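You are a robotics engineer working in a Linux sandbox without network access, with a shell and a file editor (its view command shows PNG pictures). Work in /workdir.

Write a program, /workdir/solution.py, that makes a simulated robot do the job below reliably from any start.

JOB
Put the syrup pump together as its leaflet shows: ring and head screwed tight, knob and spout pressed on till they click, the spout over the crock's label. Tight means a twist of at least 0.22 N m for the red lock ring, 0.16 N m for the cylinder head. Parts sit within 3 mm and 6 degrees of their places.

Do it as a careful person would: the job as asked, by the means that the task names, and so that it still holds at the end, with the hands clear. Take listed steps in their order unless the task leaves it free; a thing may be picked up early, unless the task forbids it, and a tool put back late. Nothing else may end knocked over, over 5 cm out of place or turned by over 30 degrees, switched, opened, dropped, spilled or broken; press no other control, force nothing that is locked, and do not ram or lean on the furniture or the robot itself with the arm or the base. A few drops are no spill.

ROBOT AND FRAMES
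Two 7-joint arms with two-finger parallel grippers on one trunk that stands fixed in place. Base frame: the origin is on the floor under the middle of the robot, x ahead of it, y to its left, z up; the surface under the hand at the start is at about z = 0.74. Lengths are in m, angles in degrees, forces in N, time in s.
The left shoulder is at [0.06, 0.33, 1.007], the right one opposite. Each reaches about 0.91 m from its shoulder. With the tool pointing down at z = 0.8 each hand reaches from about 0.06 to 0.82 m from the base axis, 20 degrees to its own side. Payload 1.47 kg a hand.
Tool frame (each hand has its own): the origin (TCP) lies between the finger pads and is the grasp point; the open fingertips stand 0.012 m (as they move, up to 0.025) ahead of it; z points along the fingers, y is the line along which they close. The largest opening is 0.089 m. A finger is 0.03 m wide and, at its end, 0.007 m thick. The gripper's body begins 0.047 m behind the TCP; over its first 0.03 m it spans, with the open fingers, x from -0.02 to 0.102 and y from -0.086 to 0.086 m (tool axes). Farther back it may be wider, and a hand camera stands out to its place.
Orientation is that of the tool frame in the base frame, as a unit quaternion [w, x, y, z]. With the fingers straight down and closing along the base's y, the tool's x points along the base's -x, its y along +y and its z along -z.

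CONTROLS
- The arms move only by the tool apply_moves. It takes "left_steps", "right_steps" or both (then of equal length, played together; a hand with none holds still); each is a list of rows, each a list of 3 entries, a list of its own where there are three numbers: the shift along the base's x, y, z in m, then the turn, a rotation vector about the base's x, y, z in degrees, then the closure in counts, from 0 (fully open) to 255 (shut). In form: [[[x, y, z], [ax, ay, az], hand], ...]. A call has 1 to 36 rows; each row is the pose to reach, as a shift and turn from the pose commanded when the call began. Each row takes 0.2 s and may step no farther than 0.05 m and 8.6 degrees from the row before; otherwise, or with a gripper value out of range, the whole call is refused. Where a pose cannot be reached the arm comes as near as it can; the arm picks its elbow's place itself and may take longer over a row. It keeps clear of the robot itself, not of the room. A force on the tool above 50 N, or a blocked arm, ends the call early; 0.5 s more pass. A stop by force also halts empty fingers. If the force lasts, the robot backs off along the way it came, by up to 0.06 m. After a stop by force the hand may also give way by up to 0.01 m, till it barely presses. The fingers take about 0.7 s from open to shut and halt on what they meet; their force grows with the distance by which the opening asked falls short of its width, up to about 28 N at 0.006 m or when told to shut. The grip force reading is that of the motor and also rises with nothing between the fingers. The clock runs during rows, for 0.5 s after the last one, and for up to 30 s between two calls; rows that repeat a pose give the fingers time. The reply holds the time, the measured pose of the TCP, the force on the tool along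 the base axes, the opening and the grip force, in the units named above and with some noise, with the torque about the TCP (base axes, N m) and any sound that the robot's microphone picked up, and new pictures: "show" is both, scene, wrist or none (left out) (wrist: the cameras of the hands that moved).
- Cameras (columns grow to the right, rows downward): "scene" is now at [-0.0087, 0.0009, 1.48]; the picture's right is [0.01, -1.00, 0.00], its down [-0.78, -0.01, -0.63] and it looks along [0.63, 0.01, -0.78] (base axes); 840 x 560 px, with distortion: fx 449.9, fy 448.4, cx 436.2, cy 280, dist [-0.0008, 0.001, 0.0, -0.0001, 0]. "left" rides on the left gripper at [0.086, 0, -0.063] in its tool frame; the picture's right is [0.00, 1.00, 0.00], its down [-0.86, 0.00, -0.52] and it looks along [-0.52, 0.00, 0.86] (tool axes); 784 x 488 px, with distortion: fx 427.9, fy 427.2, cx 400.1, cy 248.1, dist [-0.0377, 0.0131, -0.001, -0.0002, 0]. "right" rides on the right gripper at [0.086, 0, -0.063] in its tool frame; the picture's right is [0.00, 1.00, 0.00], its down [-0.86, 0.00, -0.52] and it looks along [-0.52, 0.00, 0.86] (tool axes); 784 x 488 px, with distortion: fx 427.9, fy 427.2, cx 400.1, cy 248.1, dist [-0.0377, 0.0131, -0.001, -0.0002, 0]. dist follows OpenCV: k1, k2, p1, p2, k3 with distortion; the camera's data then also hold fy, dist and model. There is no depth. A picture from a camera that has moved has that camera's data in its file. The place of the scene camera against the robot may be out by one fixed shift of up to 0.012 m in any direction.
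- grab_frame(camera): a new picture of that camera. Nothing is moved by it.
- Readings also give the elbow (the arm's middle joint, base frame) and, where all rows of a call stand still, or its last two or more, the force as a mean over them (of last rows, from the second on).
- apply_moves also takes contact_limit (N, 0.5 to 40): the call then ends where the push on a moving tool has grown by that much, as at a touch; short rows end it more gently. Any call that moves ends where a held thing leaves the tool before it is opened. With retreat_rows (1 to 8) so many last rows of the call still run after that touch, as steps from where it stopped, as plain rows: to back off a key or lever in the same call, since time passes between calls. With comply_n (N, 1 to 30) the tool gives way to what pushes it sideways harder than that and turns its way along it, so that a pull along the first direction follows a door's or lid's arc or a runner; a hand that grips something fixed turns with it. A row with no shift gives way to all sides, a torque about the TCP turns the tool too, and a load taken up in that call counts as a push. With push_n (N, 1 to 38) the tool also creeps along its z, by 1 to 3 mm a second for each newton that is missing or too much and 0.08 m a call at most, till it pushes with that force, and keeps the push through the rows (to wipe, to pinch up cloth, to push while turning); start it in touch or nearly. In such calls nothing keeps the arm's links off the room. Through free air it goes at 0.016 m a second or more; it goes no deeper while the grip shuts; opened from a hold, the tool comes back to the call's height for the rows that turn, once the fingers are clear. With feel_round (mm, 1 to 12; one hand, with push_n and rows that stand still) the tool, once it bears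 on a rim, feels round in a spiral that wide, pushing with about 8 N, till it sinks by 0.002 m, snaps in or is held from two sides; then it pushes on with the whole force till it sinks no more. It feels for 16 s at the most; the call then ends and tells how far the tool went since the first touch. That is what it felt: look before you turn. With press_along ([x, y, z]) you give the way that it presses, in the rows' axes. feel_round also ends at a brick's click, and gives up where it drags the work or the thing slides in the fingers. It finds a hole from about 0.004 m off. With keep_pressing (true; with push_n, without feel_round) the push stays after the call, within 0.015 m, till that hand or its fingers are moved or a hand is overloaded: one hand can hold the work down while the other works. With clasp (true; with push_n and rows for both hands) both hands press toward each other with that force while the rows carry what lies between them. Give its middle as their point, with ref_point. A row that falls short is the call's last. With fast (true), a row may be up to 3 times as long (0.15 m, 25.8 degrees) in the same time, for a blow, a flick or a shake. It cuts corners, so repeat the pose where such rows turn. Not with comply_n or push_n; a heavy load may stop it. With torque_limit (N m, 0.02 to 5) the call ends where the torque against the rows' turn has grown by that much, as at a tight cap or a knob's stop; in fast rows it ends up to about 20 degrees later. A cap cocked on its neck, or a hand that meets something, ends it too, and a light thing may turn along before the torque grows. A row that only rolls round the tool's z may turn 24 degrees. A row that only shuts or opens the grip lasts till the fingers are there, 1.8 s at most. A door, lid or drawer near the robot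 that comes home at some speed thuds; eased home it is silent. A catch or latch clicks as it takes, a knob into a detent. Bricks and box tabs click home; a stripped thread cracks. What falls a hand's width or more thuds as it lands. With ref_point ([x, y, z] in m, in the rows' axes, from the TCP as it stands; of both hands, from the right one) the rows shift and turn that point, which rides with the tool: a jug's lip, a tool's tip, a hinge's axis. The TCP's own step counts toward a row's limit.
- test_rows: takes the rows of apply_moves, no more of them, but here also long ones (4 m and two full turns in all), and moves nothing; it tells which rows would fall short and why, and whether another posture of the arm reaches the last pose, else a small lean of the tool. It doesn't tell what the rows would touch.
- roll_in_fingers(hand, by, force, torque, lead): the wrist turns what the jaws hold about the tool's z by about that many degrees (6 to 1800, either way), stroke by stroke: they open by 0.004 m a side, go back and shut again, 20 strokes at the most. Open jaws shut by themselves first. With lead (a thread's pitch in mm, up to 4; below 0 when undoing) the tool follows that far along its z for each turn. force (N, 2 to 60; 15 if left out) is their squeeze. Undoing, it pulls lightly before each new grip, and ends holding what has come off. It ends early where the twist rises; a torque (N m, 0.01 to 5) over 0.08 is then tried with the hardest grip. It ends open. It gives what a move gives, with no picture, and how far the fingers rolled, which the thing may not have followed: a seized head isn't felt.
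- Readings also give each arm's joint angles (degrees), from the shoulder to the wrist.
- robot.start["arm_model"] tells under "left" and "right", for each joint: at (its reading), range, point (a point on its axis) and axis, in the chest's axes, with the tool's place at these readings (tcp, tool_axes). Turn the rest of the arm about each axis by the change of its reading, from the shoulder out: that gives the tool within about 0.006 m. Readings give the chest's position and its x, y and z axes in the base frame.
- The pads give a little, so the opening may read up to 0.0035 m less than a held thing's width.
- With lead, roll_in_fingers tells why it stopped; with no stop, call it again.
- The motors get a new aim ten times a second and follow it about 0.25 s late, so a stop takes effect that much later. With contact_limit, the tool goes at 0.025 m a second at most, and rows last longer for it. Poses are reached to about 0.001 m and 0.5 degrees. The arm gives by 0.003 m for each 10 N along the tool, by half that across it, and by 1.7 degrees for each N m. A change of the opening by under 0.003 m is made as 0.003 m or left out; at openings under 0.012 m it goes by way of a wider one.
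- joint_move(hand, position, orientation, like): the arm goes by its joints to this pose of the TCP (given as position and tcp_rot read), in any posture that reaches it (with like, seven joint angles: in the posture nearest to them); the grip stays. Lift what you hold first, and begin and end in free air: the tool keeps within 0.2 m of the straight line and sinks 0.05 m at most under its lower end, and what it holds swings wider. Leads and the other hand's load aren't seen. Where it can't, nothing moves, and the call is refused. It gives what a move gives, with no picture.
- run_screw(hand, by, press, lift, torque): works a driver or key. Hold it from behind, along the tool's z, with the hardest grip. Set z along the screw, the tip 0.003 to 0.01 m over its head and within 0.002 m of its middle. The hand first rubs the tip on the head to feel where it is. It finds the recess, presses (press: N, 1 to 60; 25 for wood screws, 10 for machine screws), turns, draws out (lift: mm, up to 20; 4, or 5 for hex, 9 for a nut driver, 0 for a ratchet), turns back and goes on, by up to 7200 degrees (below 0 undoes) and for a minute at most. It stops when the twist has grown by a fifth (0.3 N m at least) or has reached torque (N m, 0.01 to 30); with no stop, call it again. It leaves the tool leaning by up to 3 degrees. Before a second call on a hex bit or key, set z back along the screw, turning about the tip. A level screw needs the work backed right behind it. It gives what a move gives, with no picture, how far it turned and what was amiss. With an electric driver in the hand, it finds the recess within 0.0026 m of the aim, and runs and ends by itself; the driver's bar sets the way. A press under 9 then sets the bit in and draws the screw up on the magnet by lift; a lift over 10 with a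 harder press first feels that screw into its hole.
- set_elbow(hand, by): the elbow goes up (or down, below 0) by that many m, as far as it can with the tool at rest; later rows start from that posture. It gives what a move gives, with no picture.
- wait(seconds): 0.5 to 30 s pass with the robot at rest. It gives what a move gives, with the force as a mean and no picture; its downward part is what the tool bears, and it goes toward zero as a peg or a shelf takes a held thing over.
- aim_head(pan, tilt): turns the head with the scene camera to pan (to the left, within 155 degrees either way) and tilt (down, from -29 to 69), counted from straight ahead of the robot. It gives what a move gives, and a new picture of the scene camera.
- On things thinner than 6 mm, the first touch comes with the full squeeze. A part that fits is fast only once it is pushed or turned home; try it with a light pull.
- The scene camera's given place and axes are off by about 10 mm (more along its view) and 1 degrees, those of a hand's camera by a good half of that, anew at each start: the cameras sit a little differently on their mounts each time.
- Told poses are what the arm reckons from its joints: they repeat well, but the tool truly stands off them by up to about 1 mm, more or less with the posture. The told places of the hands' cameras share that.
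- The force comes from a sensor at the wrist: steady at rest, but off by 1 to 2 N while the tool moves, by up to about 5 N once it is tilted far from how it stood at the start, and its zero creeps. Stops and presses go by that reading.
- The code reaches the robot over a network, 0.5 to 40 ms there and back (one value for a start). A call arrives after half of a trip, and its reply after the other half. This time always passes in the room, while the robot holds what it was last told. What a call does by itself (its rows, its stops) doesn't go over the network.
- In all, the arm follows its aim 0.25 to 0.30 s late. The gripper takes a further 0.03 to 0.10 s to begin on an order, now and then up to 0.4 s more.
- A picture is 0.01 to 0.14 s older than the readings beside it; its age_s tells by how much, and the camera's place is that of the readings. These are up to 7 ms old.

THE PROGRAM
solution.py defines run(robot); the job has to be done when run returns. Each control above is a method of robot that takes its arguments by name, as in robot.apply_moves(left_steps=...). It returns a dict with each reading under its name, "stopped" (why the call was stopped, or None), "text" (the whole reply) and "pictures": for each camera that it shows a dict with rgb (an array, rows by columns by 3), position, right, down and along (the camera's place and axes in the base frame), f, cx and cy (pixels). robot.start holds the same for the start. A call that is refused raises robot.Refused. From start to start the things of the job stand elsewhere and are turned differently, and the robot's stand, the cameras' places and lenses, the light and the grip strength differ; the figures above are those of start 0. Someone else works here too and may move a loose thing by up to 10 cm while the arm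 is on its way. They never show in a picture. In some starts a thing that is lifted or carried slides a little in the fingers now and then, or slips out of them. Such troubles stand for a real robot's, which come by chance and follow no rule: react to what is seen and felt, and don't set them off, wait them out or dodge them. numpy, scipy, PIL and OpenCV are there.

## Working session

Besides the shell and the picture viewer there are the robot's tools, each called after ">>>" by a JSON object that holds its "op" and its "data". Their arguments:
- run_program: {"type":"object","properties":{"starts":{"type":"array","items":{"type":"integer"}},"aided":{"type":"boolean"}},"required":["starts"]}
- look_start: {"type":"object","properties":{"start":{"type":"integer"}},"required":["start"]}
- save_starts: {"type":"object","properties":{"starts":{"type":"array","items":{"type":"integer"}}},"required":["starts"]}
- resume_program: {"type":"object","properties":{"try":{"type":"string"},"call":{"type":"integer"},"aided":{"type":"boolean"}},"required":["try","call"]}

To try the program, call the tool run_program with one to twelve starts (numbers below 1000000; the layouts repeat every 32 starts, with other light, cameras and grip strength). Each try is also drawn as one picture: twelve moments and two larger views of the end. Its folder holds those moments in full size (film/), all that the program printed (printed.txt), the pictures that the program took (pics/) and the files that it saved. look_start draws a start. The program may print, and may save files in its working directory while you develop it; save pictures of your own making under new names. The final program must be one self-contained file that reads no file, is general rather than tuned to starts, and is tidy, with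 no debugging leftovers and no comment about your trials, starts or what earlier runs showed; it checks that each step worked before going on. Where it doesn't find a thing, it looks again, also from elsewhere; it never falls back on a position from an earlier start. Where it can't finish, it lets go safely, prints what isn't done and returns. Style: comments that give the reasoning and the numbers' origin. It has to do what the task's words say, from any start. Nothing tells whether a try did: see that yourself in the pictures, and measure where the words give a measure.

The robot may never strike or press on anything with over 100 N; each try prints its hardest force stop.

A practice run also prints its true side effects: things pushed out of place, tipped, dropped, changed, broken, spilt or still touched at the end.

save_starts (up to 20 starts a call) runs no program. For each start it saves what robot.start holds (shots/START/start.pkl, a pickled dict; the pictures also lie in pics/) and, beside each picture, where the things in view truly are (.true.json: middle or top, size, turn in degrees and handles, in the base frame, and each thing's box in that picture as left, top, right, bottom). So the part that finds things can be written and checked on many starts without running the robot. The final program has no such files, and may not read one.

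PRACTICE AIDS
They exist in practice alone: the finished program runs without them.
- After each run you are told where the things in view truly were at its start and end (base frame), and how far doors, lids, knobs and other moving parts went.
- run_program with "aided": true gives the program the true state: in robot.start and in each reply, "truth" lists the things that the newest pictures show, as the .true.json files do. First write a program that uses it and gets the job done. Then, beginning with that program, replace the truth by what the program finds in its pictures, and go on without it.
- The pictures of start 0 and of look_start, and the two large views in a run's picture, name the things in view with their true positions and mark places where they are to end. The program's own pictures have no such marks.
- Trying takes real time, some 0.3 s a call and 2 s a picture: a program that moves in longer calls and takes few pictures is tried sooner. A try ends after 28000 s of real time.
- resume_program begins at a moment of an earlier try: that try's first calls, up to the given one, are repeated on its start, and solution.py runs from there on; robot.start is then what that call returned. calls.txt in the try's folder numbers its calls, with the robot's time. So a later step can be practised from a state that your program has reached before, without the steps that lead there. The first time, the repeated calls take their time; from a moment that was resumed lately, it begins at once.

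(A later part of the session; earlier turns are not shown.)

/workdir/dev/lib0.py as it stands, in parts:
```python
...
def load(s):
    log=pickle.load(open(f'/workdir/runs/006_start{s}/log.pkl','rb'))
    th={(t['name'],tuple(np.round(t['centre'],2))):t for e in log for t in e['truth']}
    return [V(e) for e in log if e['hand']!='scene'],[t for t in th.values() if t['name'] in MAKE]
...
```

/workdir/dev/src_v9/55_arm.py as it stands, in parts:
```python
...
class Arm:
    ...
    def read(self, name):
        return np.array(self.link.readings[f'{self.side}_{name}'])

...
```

View /workdir/dev/a.png

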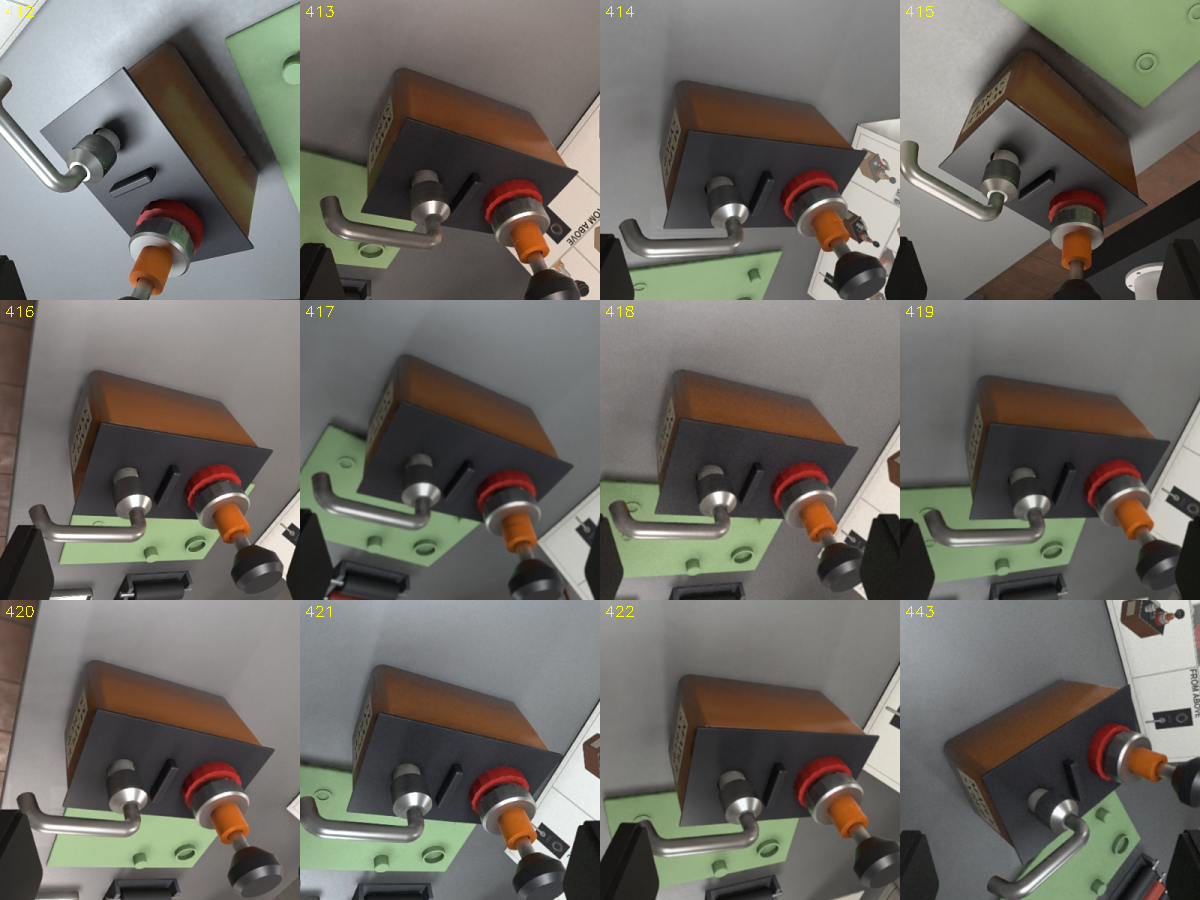

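>>> {"op": "run_program", "data": {"starts": [423,424,425,426,427,428,429,430,431,432,433,434]}}

```text
start 423: the program ran to its end; ended at 1157 s after 770 calls; force stops 0; side effects: none; picture: runs/067_start423/film.png
truly, at the start (base frame, m): syrup crock middle [0.563, 0.098, 0.79], turned -88.0 degrees; pump body middle [0.605, 0.234, 0.804], turned -105.0 degrees; crock cover middle [0.634, 0.386, 0.748], turned 81.0 degrees; large valve ball middle [0.435, 0.152, 0.749], turned 119.0 degrees; small valve ball middle [0.783, -0.164, 0.746], turned 50.0 degrees; pump spring middle [0.457, -0.139, 0.783], turned -56.0 degrees; plunger middle [0.394, -0.075, 0.787], turned -170.0 degrees; portion collar middle [0.392, 0.014, 0.746], turned 45.0 degrees; portion collar middle [0.399, 0.082, 0.746], turned 149.0 degrees; red lock ring middle [0.701, 0.121, 0.746], turned 86.0 degrees; cylinder head middle [0.444, 0.367, 0.748], turned 150.0 degrees; pump knob middle [0.44, 0.255, 0.753], turned 5.0 degrees; pump spout middle [0.541, -0.145, 0.775], turned -90.0 degrees; drying board middle [0.565, -0.08, 0.754], turned -90.0 degrees; black roller middle [0.625, -0.255, 0.765], turned -90.0 degrees; crumb pan middle [0.45, -0.35, 0.749], turned -90.0 degrees
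truly, at the end (base frame, m): syrup crock middle [0.565, 0.098, 0.79], turned -88.0 degrees; pump body middle [0.566, 0.098, 0.81], turned -88.0 degrees; crock cover middle [0.565, 0.098, 0.848], turned -87.0 degrees; plunger middle [0.606, 0.099, 0.887], turned -94.0 degrees; portion collar middle [0.606, 0.099, 0.898], turned 148.0 degrees; portion collar middle [0.606, 0.099, 0.886], turned 144.0 degrees; red lock ring middle [0.606, 0.099, 0.849], turned 167.0 degrees; cylinder head middle [0.606, 0.099, 0.872], turned 7.0 degrees; pump knob middle [0.606, 0.099, 0.937], turned 14.0 degrees; pump spout middle [0.484, 0.094, 0.885], turned -87.0 degrees; brass thumb nut middle [0.43, -0.492, 0.748], turned -90.0 degrees; brass thumb nut middle [0.43, -0.554, 0.748], turned -90.0 degrees; green nozzle cap middle [0.43, -0.616, 0.75], turned -90.0 degrees; batter nozzle middle [0.43, -0.685, 0.769], turned -90.0 degrees; crumb pan middle [0.45, -0.35, 0.749], turned -90.0 degrees; nozzle holder middle [0.43, -0.685, 0.753], turned -90.0 degrees
The pump is together.

start 424: the program ran to its end; ended at 1386 s after 897 calls; force stops 0; side effects: none; picture: runs/067_start424/film.png
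truly, at the start (base frame, m): syrup crock middle [0.659, 0.147, 0.79], turned -88.0 degrees; pump body middle [0.696, 0.303, 0.804], turned -90.0 degrees; crock cover middle [0.684, 0.459, 0.748], turned -103.0 degrees; large valve ball middle [0.512, 0.213, 0.749], turned 165.0 degrees; small valve ball middle [0.788, 0.189, 0.746], turned 123.0 degrees; pump spring middle [0.764, -0.162, 0.772], turned -30.0 degrees; plunger middle [0.785, 0.138, 0.787], turned -171.0 degrees; portion collar middle [0.496, -0.155, 0.746], turned 24.0 degrees; portion collar middle [0.488, -0.094, 0.746], turned -74.0 degrees; red lock ring middle [0.537, 0.324, 0.746], turned -154.0 degrees; cylinder head middle [0.527, 0.439, 0.748], turned -52.0 degrees; pump knob middle [0.494, 0.011, 0.753], turned 14.0 degrees; pump spout middle [0.641, -0.095, 0.775], turned -90.0 degrees; crumb pan middle [0.55, -0.3, 0.749], turned -90.0 degrees; drying board middle [0.665, -0.03, 0.754], turned -90.0 degrees; black roller middle [0.725, -0.206, 0.765], turned -90.0 degrees
truly, at the end (base frame, m): syrup crock middle [0.625, 0.146, 0.79], turned -89.0 degrees; pump body middle [0.626, 0.146, 0.81], turned -88.0 degrees; crock cover middle [0.627, 0.145, 0.848], turned -88.0 degrees; plunger middle [0.665, 0.147, 0.887], turned -161.0 degrees; portion collar middle [0.666, 0.146, 0.898], turned 0.0 degrees; portion collar middle [0.666, 0.147, 0.886], turned -147.0 degrees; red lock ring middle [0.666, 0.147, 0.849], turned -52.0 degrees; cylinder head middle [0.666, 0.147, 0.872], turned -179.0 degrees; pump knob middle [0.665, 0.147, 0.937], turned 83.0 degrees; pump spout middle [0.544, 0.143, 0.885], turned -88.0 degrees; brass thumb nut middle [0.53, -0.504, 0.748], turned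 -90.0 degrees; brass thumb nut middle [0.53, -0.442, 0.748], turned -90.0 degrees; green nozzle cap middle [0.53, -0.566, 0.75], turned -90.0 degrees; batter nozzle middle [0.53, -0.635, 0.769], turned -90.0 degrees; nozzle holder middle [0.53, -0.635, 0.753], turned -90.0 degrees; blue spacer middle [0.515, -0.725, 0.756], turned -90.0 degrees
spring: the fingers came down on something
spring: the fingers came down on something
The pump is together.

start 425: the program ran to its end; ended at 1259 s after 801 calls; force stops 0; side effects: none; picture: runs/067_start425/film.png
truly, at the start (base frame, m): syrup crock middle [0.57, 0.073, 0.79], turned -84.0 degrees; pump body middle [0.602, 0.207, 0.804], turned -89.0 degrees; crock cover middle [0.66, 0.352, 0.748], turned -92.0 degrees; large valve ball middle [0.682, -0.098, 0.757], turned -150.0 degrees; small valve ball middle [0.718, -0.122, 0.754], turned -36.0 degrees; pump spring middle [0.71, 0.099, 0.775], turned -177.0 degrees; plunger middle [0.61, -0.119, 0.795], turned -107.0 degrees; portion collar middle [0.432, -0.213, 0.746], turned -39.0 degrees; portion collar middle [0.442, -0.006, 0.746], turned -160.0 degrees; red lock ring middle [0.423, 0.191, 0.746], turned 9.0 degrees; cylinder head middle [0.411, 0.108, 0.748], turned 5.0 degrees; pump knob middle [0.505, -0.16, 0.761], turned 38.0 degrees; pump spout middle [0.592, -0.191, 0.775], turned -92.0 degrees; drying board middle [0.617, -0.127, 0.754], turned -92.0 degrees; black roller middle [0.625, -0.305, 0.765], turned -90.0 degrees; crumb pan middle [0.45, -0.4, 0.749], turned -90.0 degrees
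truly, at the end (base frame, m): syrup crock middle [0.572, 0.073, 0.79], turned -84.0 degrees; pump body middle [0.572, 0.074, 0.81], turned -84.0 degrees; crock cover middle [0.572, 0.074, 0.848], turned -84.0 degrees; small valve ball middle [0.522, 0.069, 0.859], turned -179.0 degrees; plunger middle [0.612, 0.078, 0.888], turned -95.0 degrees; portion collar middle [0.612, 0.077, 0.898], turned 161.0 degrees; portion collar middle [0.613, 0.078, 0.886], turned -73.0 degrees; red lock ring middle [0.612, 0.078, 0.849], turned 132.0 degrees; cylinder head middle [0.612, 0.078, 0.872], turned -75.0 degrees; pump knob middle [0.613, 0.078, 0.937], turned -99.0 degrees; pump spout middle [0.49, 0.065, 0.885], turned -84.0 degrees; brass thumb nut middle [0.43, -0.542, 0.748], turned -90.0 degrees; brass thumb nut middle [0.43, -0.604, 0.748], turned -90.0 degrees; crumb pan middle [0.45, -0.4, 0.749], turned -90.0 degrees; green nozzle cap middle [0.43, -0.666, 0.75], turned -90.0 degrees; batter nozzle middle [0.43, -0.735, 0.769], turned -90.0 degrees
The pump is together.

start 426: the program ran to its end; ended at 1323 s after 824 calls; force stops 0; side effects: none; picture: runs/067_start426/film.png
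truly, at the start (base frame, m): syrup crock middle [0.632, 0.062, 0.79], turned -89.0 degrees; pump body middle [0.674, 0.227, 0.804], turned -95.0 degrees; crock cover middle [0.639, 0.377, 0.748], turned -99.0 degrees; large valve ball middle [0.724, -0.021, 0.749], turned -16.0 degrees; small valve ball middle [0.728, -0.145, 0.754], turned -109.0 degrees; pump spring middle [0.491, -0.2, 0.783], turned -140.0 degrees; plunger middle [0.429, -0.123, 0.787], turned -120.0 degrees; portion collar middle [0.65, -0.134, 0.754], turned 0.0 degrees; portion collar middle [0.804, -0.121, 0.746], turned 115.0 degrees; red lock ring middle [0.48, 0.14, 0.746], turned 88.0 degrees; cylinder head middle [0.541, 0.239, 0.748], turned -139.0 degrees; pump knob middle [0.527, -0.082, 0.763], turned 7.0 degrees; pump spout middle [0.591, -0.195, 0.775], turned -90.0 degrees; drying board middle [0.615, -0.13, 0.754], turned -90.0 degrees; crumb pan middle [0.5, -0.4, 0.749], turned -90.0 degrees; black roller middle [0.675, -0.305, 0.765], turned -90.0 degrees
truly, at the end (base frame, m): syrup crock middle [0.631, 0.061, 0.79], turned -89.0 degrees; pump body middle [0.63, 0.061, 0.81], turned -91.0 degrees; crock cover middle [0.629, 0.06, 0.848], turned -90.0 degrees; small valve ball middle [0.579, 0.061, 0.859], turned 176.0 degrees; plunger middle [0.67, 0.06, 0.887], turned -102.0 degrees; portion collar middle [0.67, 0.06, 0.898], turned -22.0 degrees; portion collar middle [0.67, 0.06, 0.886], turned 149.0 degrees; red lock ring middle [0.67, 0.06, 0.849], turned 104.0 degrees; cylinder head middle [0.67, 0.06, 0.872], turned -135.0 degrees; pump knob middle [0.67, 0.06, 0.937], turned 0.0 degrees; pump spout middle [0.547, 0.061, 0.885], turned -90.0 degrees; brass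 thumb nut middle [0.48, -0.542, 0.748], turned -90.0 degrees; brass thumb nut middle [0.48, -0.604, 0.748], turned -90.0 degrees; crumb pan middle [0.5, -0.4, 0.749], turned -90.0 degrees; green nozzle cap middle [0.48, -0.666, 0.75], turned -90.0 degrees; batter nozzle middle [0.48, -0.735, 0.769], turned -90.0 degrees
collar: it slipped out of the fingers
The pump is together.

start 427: the program ran to its end; ended at 1493 s after 937 calls; force stops 0; side effects: none; picture: runs/067_start427/film.png
truly, at the start (base frame, m): syrup crock middle [0.557, 0.07, 0.79], turned -88.0 degrees; pump body middle [0.646, 0.19, 0.804], turned -88.0 degrees; crock cover middle [0.557, 0.344, 0.748], turned -72.0 degrees; large valve ball middle [0.386, -0.14, 0.749], turned -102.0 degrees; small valve ball middle [0.528, -0.262, 0.746], turned 78.0 degrees; pump spring middle [0.421, -0.264, 0.754], turned 167.0 degrees; plunger middle [0.69, -0.035, 0.795], turned -8.0 degrees; portion collar middle [0.381, 0.08, 0.746], turned -18.0 degrees; portion collar middle [0.517, -0.206, 0.754], turned -161.0 degrees; red lock ring middle [0.399, 0.196, 0.746], turned -90.0 degrees; cylinder head middle [0.4, 0.299, 0.748], turned 160.0 degrees; pump knob middle [0.599, -0.162, 0.761], turned 107.0 degrees; pump spout middle [0.736, -0.195, 0.752], turned 13.0 degrees; drying board middle [0.565, -0.13, 0.754], turned -90.0 degrees; crumb pan middle [0.45, -0.4, 0.749], turned -90.0 degrees
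truly, at the end (base frame, m): syrup crock middle [0.559, 0.07, 0.79], turned -88.0 degrees; pump body middle [0.559, 0.07, 0.81], turned -88.0 degrees; crock cover middle [0.559, 0.069, 0.848], turned -88.0 degrees; small valve ball middle [0.509, 0.068, 0.859], turned -69.0 degrees; plunger middle [0.599, 0.071, 0.887], turned 59.0 degrees; portion collar middle [0.599, 0.071, 0.886], turned 23.0 degrees; portion collar middle [0.598, 0.071, 0.898], turned -31.0 degrees; red lock ring middle [0.599, 0.071, 0.849], turned 51.0 degrees; cylinder head middle [0.599, 0.071, 0.872], turned -57.0 degrees; pump knob middle [0.599, 0.071, 0.937], turned 55.0 degrees; pump spout middle [0.476, 0.067, 0.885], turned -88.0 degrees; brass thumb nut middle [0.43, -0.542, 0.748], turned -90.0 degrees; brass thumb nut middle [0.43, -0.604, 0.748], turned -90.0 degrees; crumb pan middle [0.45, -0.4, 0.749], turned -90.0 degrees; green nozzle cap middle [0.43, -0.666, 0.75], turned -90.0 degrees; batter nozzle middle [0.43, -0.735, 0.769], turned -90.0 degrees
collar: it slipped out of the fingers
The pump is together.

start 428: the program ran to its end; ended at 1153 s after 745 calls; force stops 0; side effects: none; picture: runs/067_start428/film.png
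truly, at the start (base frame, m): syrup crock middle [0.424, 0.056, 0.79], turned -90.0 degrees; pump body middle [0.43, 0.202, 0.804], turned -88.0 degrees; crock cover middle [0.46, 0.328, 0.748], turned -95.0 degrees; large valve ball middle [0.273, 0.137, 0.749], turned 62.0 degrees; small valve ball middle [0.468, -0.111, 0.754], turned 143.0 degrees; pump spring middle [0.564, 0.159, 0.775], turned -15.0 degrees; plunger middle [0.476, -0.274, 0.774], turned 174.0 degrees; portion collar middle [0.319, -0.214, 0.754], turned 91.0 degrees; portion collar middle [0.248, -0.048, 0.752], turned -36.0 degrees; red lock ring middle [0.285, 0.206, 0.746], turned -90.0 degrees; cylinder head middle [0.291, 0.347, 0.748], turned 7.0 degrees; pump knob middle [0.584, 0.03, 0.753], turned 83.0 degrees; pump spout middle [0.686, -0.184, 0.752], turned 163.0 degrees; drying board middle [0.388, -0.121, 0.754], turned -91.0 degrees; black roller middle [0.475, -0.306, 0.765], turned -90.0 degrees; red roller middle [0.475, -0.367, 0.765], turned -90.0 degrees
truly, at the end (base frame, m): syrup crock middle [0.427, 0.056, 0.79], turned -90.0 degrees; pump body middle [0.428, 0.055, 0.81], turned -91.0 degrees; crock cover middle [0.428, 0.055, 0.848], turned -90.0 degrees; large valve ball middle [0.468, 0.054, 0.771], turned -119.0 degrees; small valve ball middle [0.378, 0.054, 0.859], turned -35.0 degrees; pump spring middle [0.469, 0.054, 0.805], turned -17.0 degrees; plunger middle [0.468, 0.054, 0.887], turned 47.0 degrees; portion collar middle [0.467, 0.054, 0.898], turned -43.0 degrees; portion collar middle [0.467, 0.054, 0.886], turned -62.0 degrees; red lock ring middle [0.468, 0.054, 0.849], turned -155.0 degrees; cylinder head middle [0.468, 0.054, 0.872],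 turned 79.0 degrees; pump knob middle [0.468, 0.054, 0.937], turned 68.0 degrees; pump spout middle [0.345, 0.057, 0.885], turned -92.0 degrees; brass thumb nut middle [0.28, -0.542, 0.748], turned -90.0 degrees; brass thumb nut middle [0.28, -0.604, 0.748], turned -90.0 degrees; black thumb nut middle [0.415, 0.712, 0.822], turned -90.0 degrees
The pump is together.

start 429: the program ran to its end; ended at 1409 s after 911 calls; force stops 0; side effects: none; picture: runs/067_start429/film.png
truly, at the start (base frame, m): syrup crock middle [0.727, 0.153, 0.79], turned -87.0 degrees; pump body middle [0.704, 0.278, 0.804], turned -93.0 degrees; crock cover middle [0.719, 0.444, 0.748], turned -117.0 degrees; large valve ball middle [0.586, 0.274, 0.749], turned 97.0 degrees; small valve ball middle [0.733, 0.042, 0.754], turned -63.0 degrees; pump spring middle [0.66, 0.025, 0.783], turned 138.0 degrees; plunger middle [0.549, -0.147, 0.787], turned 9.0 degrees; portion collar middle [0.566, 0.147, 0.746], turned -7.0 degrees; red lock ring middle [0.531, 0.284, 0.746], turned -3.0 degrees; cylinder head middle [0.553, 0.362, 0.748], turned -18.0 degrees; pump knob middle [0.87, 0.044, 0.753], turned 81.0 degrees; pump spout middle [0.634, -0.155, 0.752], turned 91.0 degrees; crumb pan middle [0.6, -0.3, 0.749], turned -90.0 degrees; drying board middle [0.715, -0.03, 0.754], turned -90.0 degrees; black roller middle [0.775, -0.205, 0.765], turned -90.0 degrees
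truly, at the end (base frame, m): syrup crock middle [0.652, 0.253, 0.79], turned -104.0 degrees; pump body middle [0.651, 0.252, 0.81], turned -104.0 degrees; crock cover middle [0.651, 0.252, 0.848], turned -103.0 degrees; plunger middle [0.69, 0.243, 0.887], turned 97.0 degrees; portion collar middle [0.69, 0.242, 0.886], turned -1.0 degrees; portion collar middle [0.69, 0.242, 0.898], turned -94.0 degrees; red lock ring middle [0.69, 0.243, 0.849], turned -19.0 degrees; cylinder head middle [0.69, 0.243, 0.872], turned -70.0 degrees; pump knob middle [0.69, 0.243, 0.937], turned 164.0 degrees; pump spout middle [0.571, 0.272, 0.885], turned -104.0 degrees; brass thumb nut middle [0.58, -0.504, 0.748], turned -90.0 degrees; brass thumb nut middle [0.58, -0.442, 0.748], turned -90.0 degrees; green nozzle cap middle [0.58, -0.566, 0.75], turned -90.0 degrees; batter nozzle middle [0.58, -0.635, 0.769], turned -90.0 degrees
The pump is together.

start 430: the program ran to its end; ended at 1214 s after 781 calls; force stops 0; side effects: none; picture: runs/067_start430/film.png
truly, at the start (base frame, m): syrup crock middle [0.526, 0.05, 0.79], turned -95.0 degrees; pump body middle [0.504, 0.183, 0.804], turned -98.0 degrees; crock cover middle [0.612, 0.335, 0.748], turned -88.0 degrees; large valve ball middle [0.404, 0.01, 0.749], turned -26.0 degrees; small valve ball middle [0.658, 0.114, 0.746], turned -95.0 degrees; pump spring middle [0.536, -0.121, 0.783], turned -132.0 degrees; plunger middle [0.587, -0.286, 0.78], turned 40.0 degrees; portion collar middle [0.703, -0.229, 0.746], turned 179.0 degrees; portion collar middle [0.334, 0.025, 0.746], turned -62.0 degrees; red lock ring middle [0.472, 0.382, 0.746], turned 10.0 degrees; cylinder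 head middle [0.373, 0.214, 0.748], turned 1.0 degrees; pump knob middle [0.363, -0.174, 0.757], turned -78.0 degrees; pump spout middle [0.491, -0.195, 0.775], turned -90.0 degrees; drying board middle [0.515, -0.13, 0.754], turned -90.0 degrees; black roller middle [0.575, -0.305, 0.765], turned -90.0 degrees; crumb pan middle [0.4, -0.4, 0.749], turned -90.0 degrees
truly, at the end (base frame, m): syrup crock middle [0.528, 0.051, 0.79], turned -95.0 degrees; pump body middle [0.529, 0.051, 0.81], turned -95.0 degrees; crock cover middle [0.528, 0.052, 0.848], turned -95.0 degrees; plunger middle [0.569, 0.048, 0.887], turned -101.0 degrees; portion collar middle [0.569, 0.048, 0.898], turned -114.0 degrees; portion collar middle [0.569, 0.048, 0.886], turned 40.0 degrees; red lock ring middle [0.569, 0.048, 0.849], turned -95.0 degrees; cylinder head middle [0.569, 0.048, 0.872], turned -56.0 degrees; pump knob middle [0.569, 0.048, 0.937], turned -143.0 degrees; pump spout middle [0.447, 0.058, 0.885], turned -95.0 degrees; brass thumb nut middle [0.38, -0.542, 0.748], turned -90.0 degrees; brass thumb nut middle [0.38, -0.604, 0.748], turned -90.0 degrees; crumb pan middle [0.4, -0.4, 0.749], turned -90.0 degrees; green nozzle cap middle [0.38, -0.666, 0.75], turned -90.0 degrees; black thumb nut middle [0.515, 0.712, 0.822], turned -90.0 degrees; batter nozzle middle [0.38, -0.735, 0.769], turned -90.0 degrees
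The pump is together.

start 431: the program ran to its end; ended at 1361 s after 835 calls; force stops 0; side effects: none; picture: runs/067_start431/film.png
truly, at the start (base frame, m): syrup crock middle [0.664, 0.099, 0.79], turned -97.0 degrees; pump body middle [0.69, 0.236, 0.804], turned 76.0 degrees; crock cover middle [0.644, 0.402, 0.748], turned -109.0 degrees; large valve ball middle [0.472, 0.2, 0.749], turned 71.0 degrees; small valve ball middle [0.5, -0.199, 0.746], turned -95.0 degrees; pump spring middle [0.536, 0.107, 0.775], turned 33.0 degrees; plunger middle [0.516, -0.096, 0.796], turned 23.0 degrees; portion collar middle [0.748, -0.066, 0.754], turned -41.0 degrees; portion collar middle [0.445, -0.039, 0.746], turned -74.0 degrees; red lock ring middle [0.488, 0.368, 0.746], turned -70.0 degrees; cylinder head middle [0.547, 0.23, 0.748], turned -54.0 degrees; pump knob middle [0.625, -0.086, 0.761], turned 69.0 degrees; pump spout middle [0.591, -0.145, 0.775], turned -90.0 degrees; drying board middle [0.615, -0.08, 0.754], turned -90.0 degrees; crumb pan middle [0.5, -0.35, 0.749], turned -90.0 degrees; black roller middle [0.675, -0.255, 0.765], turned -90.0 degrees
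truly, at the end (base frame, m): syrup crock middle [0.66, 0.098, 0.79], turned -97.0 degrees; pump body middle [0.661, 0.097, 0.81], turned -97.0 degrees; crock cover middle [0.66, 0.096, 0.848], turned -97.0 degrees; plunger middle [0.7, 0.092, 0.887], turned 45.0 degrees; portion collar middle [0.7, 0.092, 0.898], turned -21.0 degrees; portion collar middle [0.7, 0.091, 0.886], turned 60.0 degrees; red lock ring middle [0.7, 0.092, 0.849], turned -73.0 degrees; cylinder head middle [0.7, 0.092, 0.872], turned -60.0 degrees; pump knob middle [0.7, 0.092, 0.937], turned 127.0 degrees; pump spout middle [0.579, 0.107, 0.885], turned -97.0 degrees; brass thumb nut middle [0.48, -0.492, 0.748], turned -90.0 degrees; brass thumb nut middle [0.48, -0.554, 0.748], turned -90.0 degrees; green nozzle cap middle [0.48, -0.616, 0.75], turned -90.0 degrees; batter nozzle middle [0.48, -0.685, 0.769], turned -90.0 degrees; crumb pan middle [0.5, -0.35, 0.749], turned -90.0 degrees; nozzle holder middle [0.48, -0.685, 0.753], turned -90.0 degrees
The pump is together.

start 432: the program ran to its end; ended at 1268 s after 825 calls; force stops 0; side effects: none; picture: runs/067_start432/film.png
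truly, at the start (base frame, m): syrup crock middle [0.517, -0.048, 0.79], turned -78.0 degrees; pump body middle [0.543, 0.091, 0.804], turned -83.0 degrees; crock cover middle [0.531, 0.253, 0.748], turned -91.0 degrees; large valve ball middle [0.345, -0.076, 0.749], turned 14.0 degrees; small valve ball middle [0.691, -0.28, 0.746], turned -104.0 degrees; pump spring middle [0.587, -0.225, 0.783], turned 5.0 degrees; plunger middle [0.4, -0.314, 0.795], turned -156.0 degrees; portion collar middle [0.349, -0.182, 0.746], turned 10.0 degrees; portion collar middle [0.641, -0.245, 0.754], turned 168.0 degrees; red lock ring middle [0.371, 0.288, 0.746], turned -134.0 degrees; cylinder head middle [0.364, 0.026, 0.748], turned 126.0 degrees; pump knob middle [0.567, -0.151, 0.761], turned 1.0 degrees; pump spout middle [0.661, -0.342, 0.752], turned -46.0 degrees; drying board middle [0.515, -0.23, 0.754], turned -90.0 degrees; crumb pan middle [0.4, -0.5, 0.749], turned -90.0 degrees; black roller middle [0.575, -0.405, 0.765], turned -90.0 degrees
truly, at the end (base frame, m): syrup crock middle [0.518, -0.048, 0.79], turned -78.0 degrees; pump body middle [0.517, -0.048, 0.81], turned -78.0 degrees; crock cover middle [0.518, -0.048, 0.848], turned -78.0 degrees; large valve ball middle [0.557, -0.04, 0.771], turned -67.0 degrees; plunger middle [0.557, -0.04, 0.887], turned 30.0 degrees; portion collar middle [0.556, -0.04, 0.886], turned -68.0 degrees; portion collar middle [0.556, -0.039, 0.898], turned -130.0 degrees; red lock ring middle [0.557, -0.04, 0.849], turned -76.0 degrees; cylinder head middle [0.557, -0.04, 0.872], turned -113.0 degrees; pump knob middle [0.557, -0.04, 0.937], turned -4.0 degrees; pump spout middle [0.437, -0.065, 0.885], turned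 -78.0 degrees; crumb pan middle [0.4, -0.5, 0.749], turned -90.0 degrees; black thumb nut middle [0.515, 0.612, 0.822], turned -90.0 degrees; brass thumb nut middle [0.38, -0.642, 0.748], turned -90.0 degrees; brass thumb nut middle [0.38, -0.704, 0.748], turned -90.0 degrees; waffle baker lid middle [0.529, 0.72, 0.84], turned -90.0 degrees
collar: it slipped out of the fingers
The pump is together.

start 433: the program ran to its end; ended at 1981 s after 1022 calls; force stops 0; side effects: none; picture: runs/067_start433/film.png
truly, at the start (base frame, m): syrup crock middle [0.497, 0.113, 0.79], turned -88.0 degrees; pump body middle [0.605, 0.244, 0.804], turned -96.0 degrees; crock cover middle [0.612, 0.413, 0.748], turned -77.0 degrees; large valve ball middle [0.376, 0.14, 0.749], turned 1.0 degrees; small valve ball middle [0.416, -0.006, 0.746], turned -76.0 degrees; pump spring middle [0.636, 0.121, 0.775], turned -61.0 degrees; plunger middle [0.671, -0.16, 0.795], turned -74.0 degrees; portion collar middle [0.695, 0.076, 0.746], turned 93.0 degrees; portion collar middle [0.621, -0.109, 0.754], turned -2.0 degrees; red lock ring middle [0.423, 0.241, 0.746], turned 67.0 degrees; cylinder head middle [0.455, 0.346, 0.748], turned 170.0 degrees; pump knob middle [0.404, -0.083, 0.753], turned -138.0 degrees; pump spout middle [0.49, -0.216, 0.758], turned -53.0 degrees; drying board middle [0.602, -0.098, 0.754], turned -84.0 degrees; black roller middle [0.625, -0.255, 0.765], turned -90.0 degrees; crumb pan middle [0.45, -0.35, 0.749], turned -90.0 degrees
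truly, at the end (base frame, m): syrup crock middle [0.496, 0.112, 0.79], turned -89.0 degrees; pump body middle [0.497, 0.112, 0.81], turned -88.0 degrees; crock cover middle [0.496, 0.111, 0.848], turned -88.0 degrees; plunger middle [0.537, 0.114, 0.887], turned -123.0 degrees; portion collar middle [0.537, 0.113, 0.886], turned -42.0 degrees; portion collar middle [0.537, 0.113, 0.898], turned -82.0 degrees; red lock ring middle [0.537, 0.114, 0.849], turned 75.0 degrees; cylinder head middle [0.537, 0.114, 0.872], turned -50.0 degrees; pump knob middle [0.537, 0.114, 0.937], turned 76.0 degrees; pump spout middle [0.415, 0.11, 0.885], turned -88.0 degrees; brass thumb nut middle [0.43, -0.492, 0.748], turned -90.0 degrees; brass thumb nut middle [0.43, -0.554, 0.748], turned -90.0 degrees; green nozzle cap middle [0.43, -0.616, 0.75], turned -90.0 degrees; batter nozzle middle [0.43, -0.685, 0.769], turned -90.0 degrees; crumb pan middle [0.45, -0.35, 0.749], turned -90.0 degrees; nozzle holder middle [0.43, -0.685, 0.753], turned -90.0 degrees
spout: the fingers came down on something
spout: the fingers came down on something
spout: the fingers came down on something
spout: the fingers came down on something
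spout: the arm didn't get there
The pump is together.

start 434: the program ran to its end; ended at 3990 s after 2037 calls; force stops 0; side effects: sp collar0 on the floor; picture: runs/067_start434/film.png
truly, at the start (base frame, m): syrup crock middle [0.567, 0.072, 0.79], turned -94.0 degrees; pump body middle [0.648, 0.205, 0.804], turned -91.0 degrees; crock cover middle [0.664, 0.347, 0.748], turned -85.0 degrees; large valve ball middle [0.454, 0.177, 0.749], turned -38.0 degrees; small valve ball middle [0.596, -0.087, 0.754], turned -121.0 degrees; pump spring middle [0.723, -0.266, 0.754], turned -173.0 degrees; plunger middle [0.562, -0.002, 0.79], turned 167.0 degrees; portion collar middle [0.468, -0.241, 0.75], turned 132.0 degrees; red lock ring middle [0.393, 0.086, 0.746], turned -42.0 degrees; cylinder head middle [0.503, 0.265, 0.748], turned -102.0 degrees; pump knob middle [0.388, -0.017, 0.753], turned 39.0 degrees; pump spout middle [0.562, -0.19, 0.775], turned -87.0 degrees; drying board middle [0.582, -0.124, 0.754], turned -87.0 degrees; black roller middle [0.625, -0.305, 0.765], turned -90.0 degrees; crumb pan middle [0.45, -0.4, 0.749], turned -90.0 degrees
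truly, at the end (base frame, m): syrup crock middle [0.569, 0.071, 0.79], turned -95.0 degrees; pump body middle [0.57, 0.072, 0.81], turned -96.0 degrees; crock cover middle [0.571, 0.071, 0.848], turned -96.0 degrees; small valve ball middle [0.522, 0.077, 0.859], turned 52.0 degrees; plunger middle [0.61, 0.068, 0.888], turned 172.0 degrees; portion collar middle [0.611, 0.068, 0.886], turned -169.0 degrees; red lock ring middle [0.61, 0.068, 0.849], turned -45.0 degrees; cylinder head middle [0.61, 0.068, 0.872], turned 36.0 degrees; pump knob middle [0.388, -0.017, 0.753], turned 39.0 degrees; pump spout middle [0.561, -0.19, 0.774], turned -86.0 degrees; brass thumb nut middle [0.43, -0.542, 0.748], turned -90.0 degrees; brass thumb nut middle [0.43, -0.604, 0.748], turned -90.0 degrees; crumb pan middle [0.45, -0.4, 0.749], turned -90.0 degrees; green nozzle cap middle [0.43, -0.666, 0.75], turned -90.0 degrees; batter nozzle middle [0.43, -0.735, 0.769], turned -90.0 degrees; black thumb nut middle [0.565, 0.712, 0.822], turned -90.0 degrees
spring: the fingers came down on something
collar: it slipped out of the fingers
collar: the collar isn't to be seen
collar: the collar isn't to be seen
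collar: the collar isn't to be seen
collar: the collar isn't to be seen
collar: the collar isn't to be seen
collar: the collar isn't to be seen
collar: the collar isn't to be seen
collar: the collar isn't to be seen
collar: the collar isn't to be seen
Not done: collar, knob, spout, centring
```

```bash
cd /workdir && python - <<'E'
import glob,cv2,numpy as np
ims=[]
for d,a,b in (('067_start434',590,700),('064_start402',610,740)):
    fs=sorted(glob.glob('runs/%s/pics/*.png'%d),key=lambda f:int(f.split('/')[-1].split('_')[0]))
    fs=[f for f in fs if a<int(f.split('/')[-1].split('_')[0])][:18]
    for f in fs:
        im=cv2.resize(cv2.imread(f),None,fx=.34,fy=.34,interpolation=cv2.INTER_AREA); cv2.putText(im,d[-3:]+' '+f.split('/')[-1][:-4],(4,16),0,.5,(0,255,255)); ims.append(im)
cv2.imwrite('dev/a.png',np.vstack([np.hstack(ims[i:i+6]) for i in range(0,36,6)]))
E
```

```text
(no output)
```

View /workdir/dev/a.png

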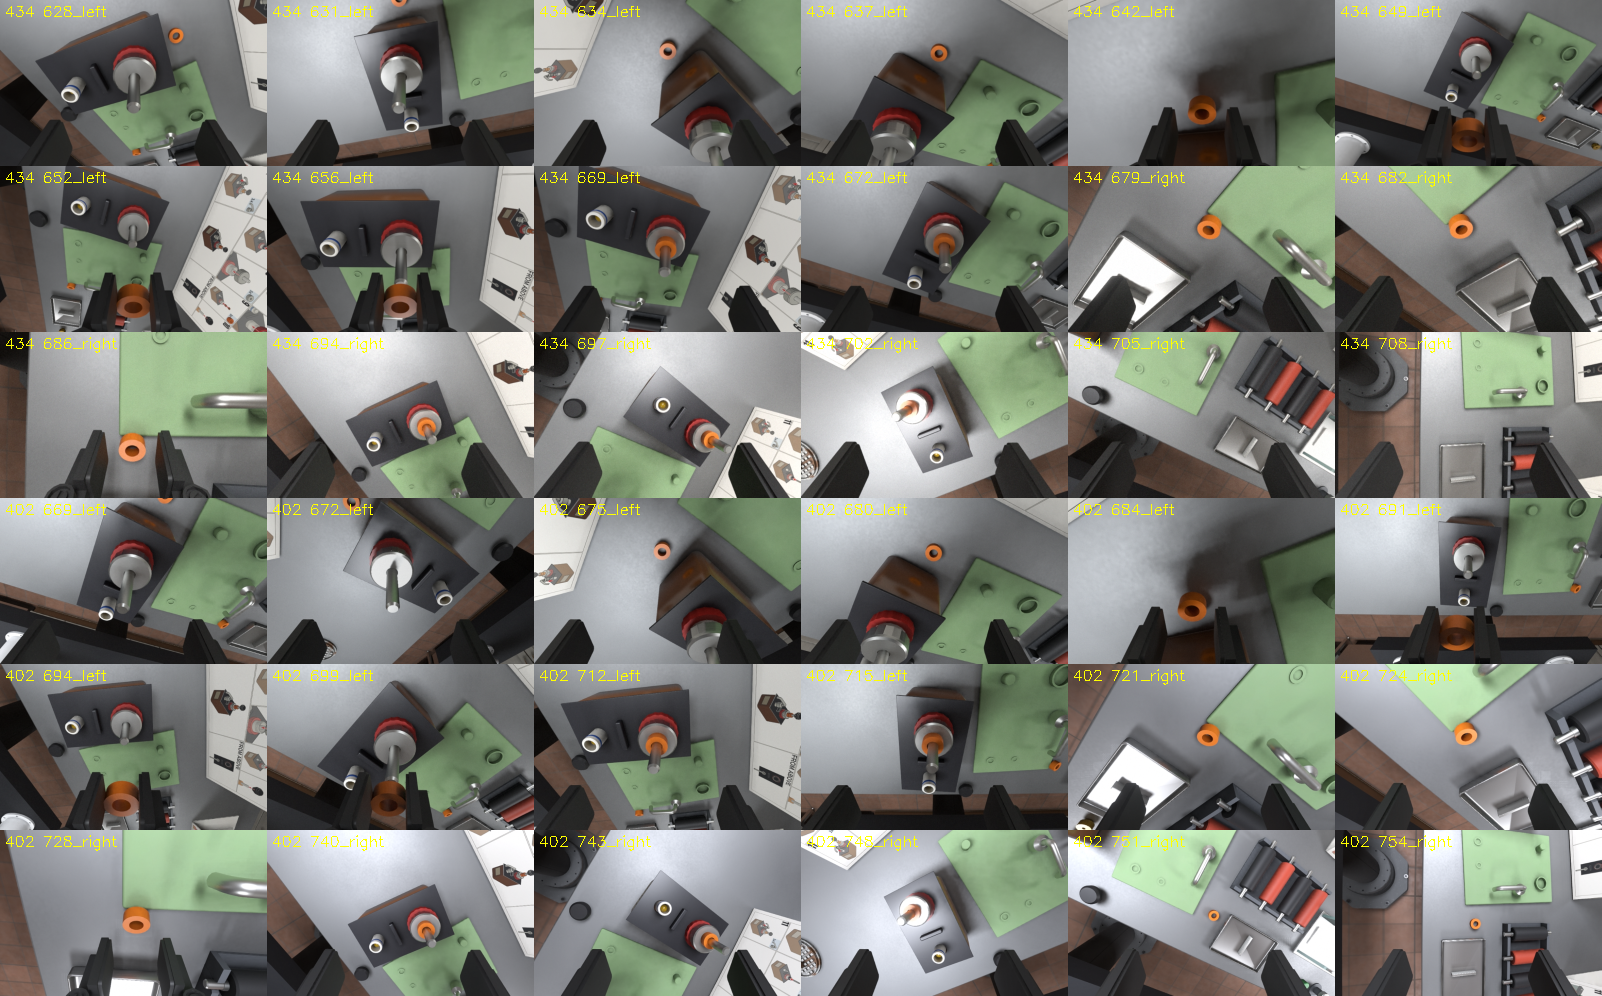

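```bash
cd /workdir && python - <<'E'
import glob,re
for f in sorted(glob.glob('runs/0[3-6]*_start*/log.txt')):
    s=int(f.split('start')[1].split('/')[0])
    t=open(f).read()
    if s%32==18 and '== collar' in t:
        print(f.split('/')[1],'DROP' in t)
        for l in t[t.index('== collar'):].splitlines():
            if '== knob' in l: break
            if ' plan ' in l: last=l
            if 'taken' in l: print('   ',last[:110]); print('   ',l[:60])
            if 'TROUBLE' in l or ' hold ' in l: print('   ',l[:110])
E
grep -l "collar: it slipped" runs/*/printed.txt | tr '\n' ' '; python - <<'E'
import json
for n in ('686_right','694_right'):
    print({k:v for k,v in json.load(open('/workdir/runs/067_start434/pics/%s.json'%n)).items() if k in('position','time_s')})
L=open('/workdir/runs/067_start434/calls.txt').read().splitlines()
import glob
k=len([f for f in glob.glob('/workdir/runs/067_start434/pics/*.png') if 0<int(f.split('/')[-1].split('_')[0])<=686])
i=[i for i,l in enumerate(L) if 'grab_frame' in l][k-1]
print(*L[i:i+10],sep='\n')
E
```

```text
036_start114 False
    564 955s/129   plan w26 9.8 left pad[-12.  -0.  21.] pick hd-87 ln24 place hd-110 ln45
    571 965s/129   taken w 0.0257 27.9
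    579 976s/130   hold [0.634 0.118 0.997] hd160.8 ln14.1 err[ 0.  -0.1  0.2] true hd2 ln14
    583 980s/130   hold [0.61  0.067 0.951] hd174.6 ln0.1 err[ 0.1 -0.3 -0.1] true hd17 ln1
    606 1012s/134   plan w26 8.8 left pad[-12.   0.  20.] pick hd-7 ln0 place hd85 ln0
    613 1024s/134   taken w 0.0252 28.0
    620 1032s/134   hold [0.615 0.067 1.021] hd-165.0 ln0.1 err[-0.1  0.  -0. ] true hd118 ln0
    625 1038s/134   hold [0.611 0.066 0.951] hd174.8 ln0.3 err[ 0.2 -0.6 -0.4] true hd98 ln0
050_start210 False
    576 962s/110   plan w26 7.5 right pad[11. -0. 21.] pick hd93 ln9 place hd-80 ln30
    583 973s/110   taken w 0.0256 27.4
    590 984s/110   hold [0.613 0.034 1.013] hd157.2 ln9.7 err[0.3 0.1 0.1] true hd-151 ln9
    594 988s/110   hold [0.611 0.067 0.951] hd174.5 ln0.2 err[-0.3  0.2 -0.1] true hd-133 ln0
    642 1075s/134   plan w26 4.6 left pad[ 0.  0. 20.] pick hd34 ln0 place hd85 ln0
    649 1085s/134   taken w 0.026 28.3
    656 1094s/134   hold [0.574 0.066 1.021] hd-164.8 ln0.6 err[-0.1  0.  -0.4] true hd77 ln0
    660 1099s/135   hold [0.573 0.066 0.95 ] hd175.0 ln0.3 err[-0.6  0.3  0.2] true hd57 ln0
052_start306 False
    607 997s/138   plan w26 7.5 right pad[11. -0. 21.] pick hd94 ln9 place hd-81 ln30
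    614 1007s/138   taken w 0.0257 27.8
    621 1018s/138   hold [0.613 0.035 1.013] hd156.4 ln10.4 err[ 0.7 -0.4 -1.5] true hd-152 ln10
    625 1030s/147   hold [0.61  0.065 0.951] hd174.1 ln0.3 err[-0.3  0.  -1.5] true hd-134 ln0
    674 1131s/182   plan w26 4.0 left pad[ 0.  0. 22.] pick hd-37 ln7 place hd69 ln7
    683 1146s/183   taken w 0.0252 27.9
    690 1156s/183   hold [0.527 0.058 1.021] hd-165.8 ln2.6 err[0.6 0.  0.5] true hd131 ln3
    694 1160s/183   hold [0.529 0.067 0.95 ] hd174.9 ln0.4 err[ 0.2 -0.  -0.2] true hd112 ln0
runs/035_start66/printed.txt runs/035_start81/printed.txt runs/035_start83/printed.txt runs/035_start95/printed.txt runs/036_start113/printed.txt runs/039_start136/printed.txt runs/040_start136/printed.txt runs/044_start138/printed.txt runs/044_start143/printed.txt runs/044_start157/printed.txt runs/044_start158/printed.txt runs/051_start219/printed.txt runs/051_start220/printed.txt runs/051_start221/printed.txt runs/051_start222/printed.txt runs/051_start223/printed.txt runs/051_start224/printed.txt runs/051_start225/printed.txt runs/051_start226/printed.txt runs/051_start227/printed.txt runs/051_start228/printed.txt runs/051_start229/printed.txt runs/051_start232/printed.txt runs/053_start321/printed.txt runs/064_start402/printed.txt runs/067_start426/printed.txt runs/067_start427/printed.txt runs/067_start432/printed.txt runs/067_start434/printed.txt {'position': [0.4646, -0.1931, 0.9083]}
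{'position': [0.6213, 0.1614, 1.1021]}
633 1041.8 s grab_frame
634 1044.2 s apply_moves
635 1045.2 s apply_moves
636 1047.4 s apply_moves
637 1050.4 s apply_moves
638 1051.8 s apply_moves
639 1054.3 s joint_move
640 1055.3 s wait
641 1055.3 s grab_frame
642 1057.6 s apply_moves
```

```bash
cd /workdir && md5sum solution.py && wc -l solution.py && python -c "import ast;ast.parse(open('solution.py').read());print('ok')" && grep -nE "open\(|pickle|truth|imwrite|np\.load|np\.save|start [0-9]|run [0-9]{2}|TODO|debug" solution.py | head -20; ls; ls src dev | head -80
```

```text
e93f925322da180e1883442374f414d2  solution.py
2510 solution.py
ok
dev
pics
runs
shots
solution.py
src
start0
dev:
30_view_old.py
a.png
auto_resume.py
b.png
ba.pkl
ba.py
cal1.py
cal2.py
cal2_12.pkl
cal2_13.pkl
cal2_14.pkl
cal2_18.pkl
cal2_20.pkl
cal2_27.pkl
cal2_29.pkl
cal2_30.pkl
cal3.py
cal_12.pkl
cal_13.pkl
cal_14.pkl
cal_18.pkl
cal_20.pkl
cal_27.pkl
cal_29.pkl
cal_30.pkl
calls.py
cases.py
cen.py
drops.py
ends.py
exp1.py
exp10.py
exp2.py
exp3.py
exp4.py
exp5.py
exp6.py
exp7.py
exp8.py
exp9.py
exp_base.py
exp_hand.py
explore2.py
explore3.py
fc.pkl
feas.py
fing.py
fing2.py
harvest.py
heads.py
hit.py
holdm.py
hook.py
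hues.py
inside.py
j4.py
j5.py
j6.py
lg.sh
lib.py
lib0.py
mk.sh
models0.py
mont.py
near.py
o1.txt
o2.txt
odd.py
ov.py
par.pkl
pics.py
plan.py
r004.py
ref.py
replay.py
ring.pkl
ring.py
rod.py
```

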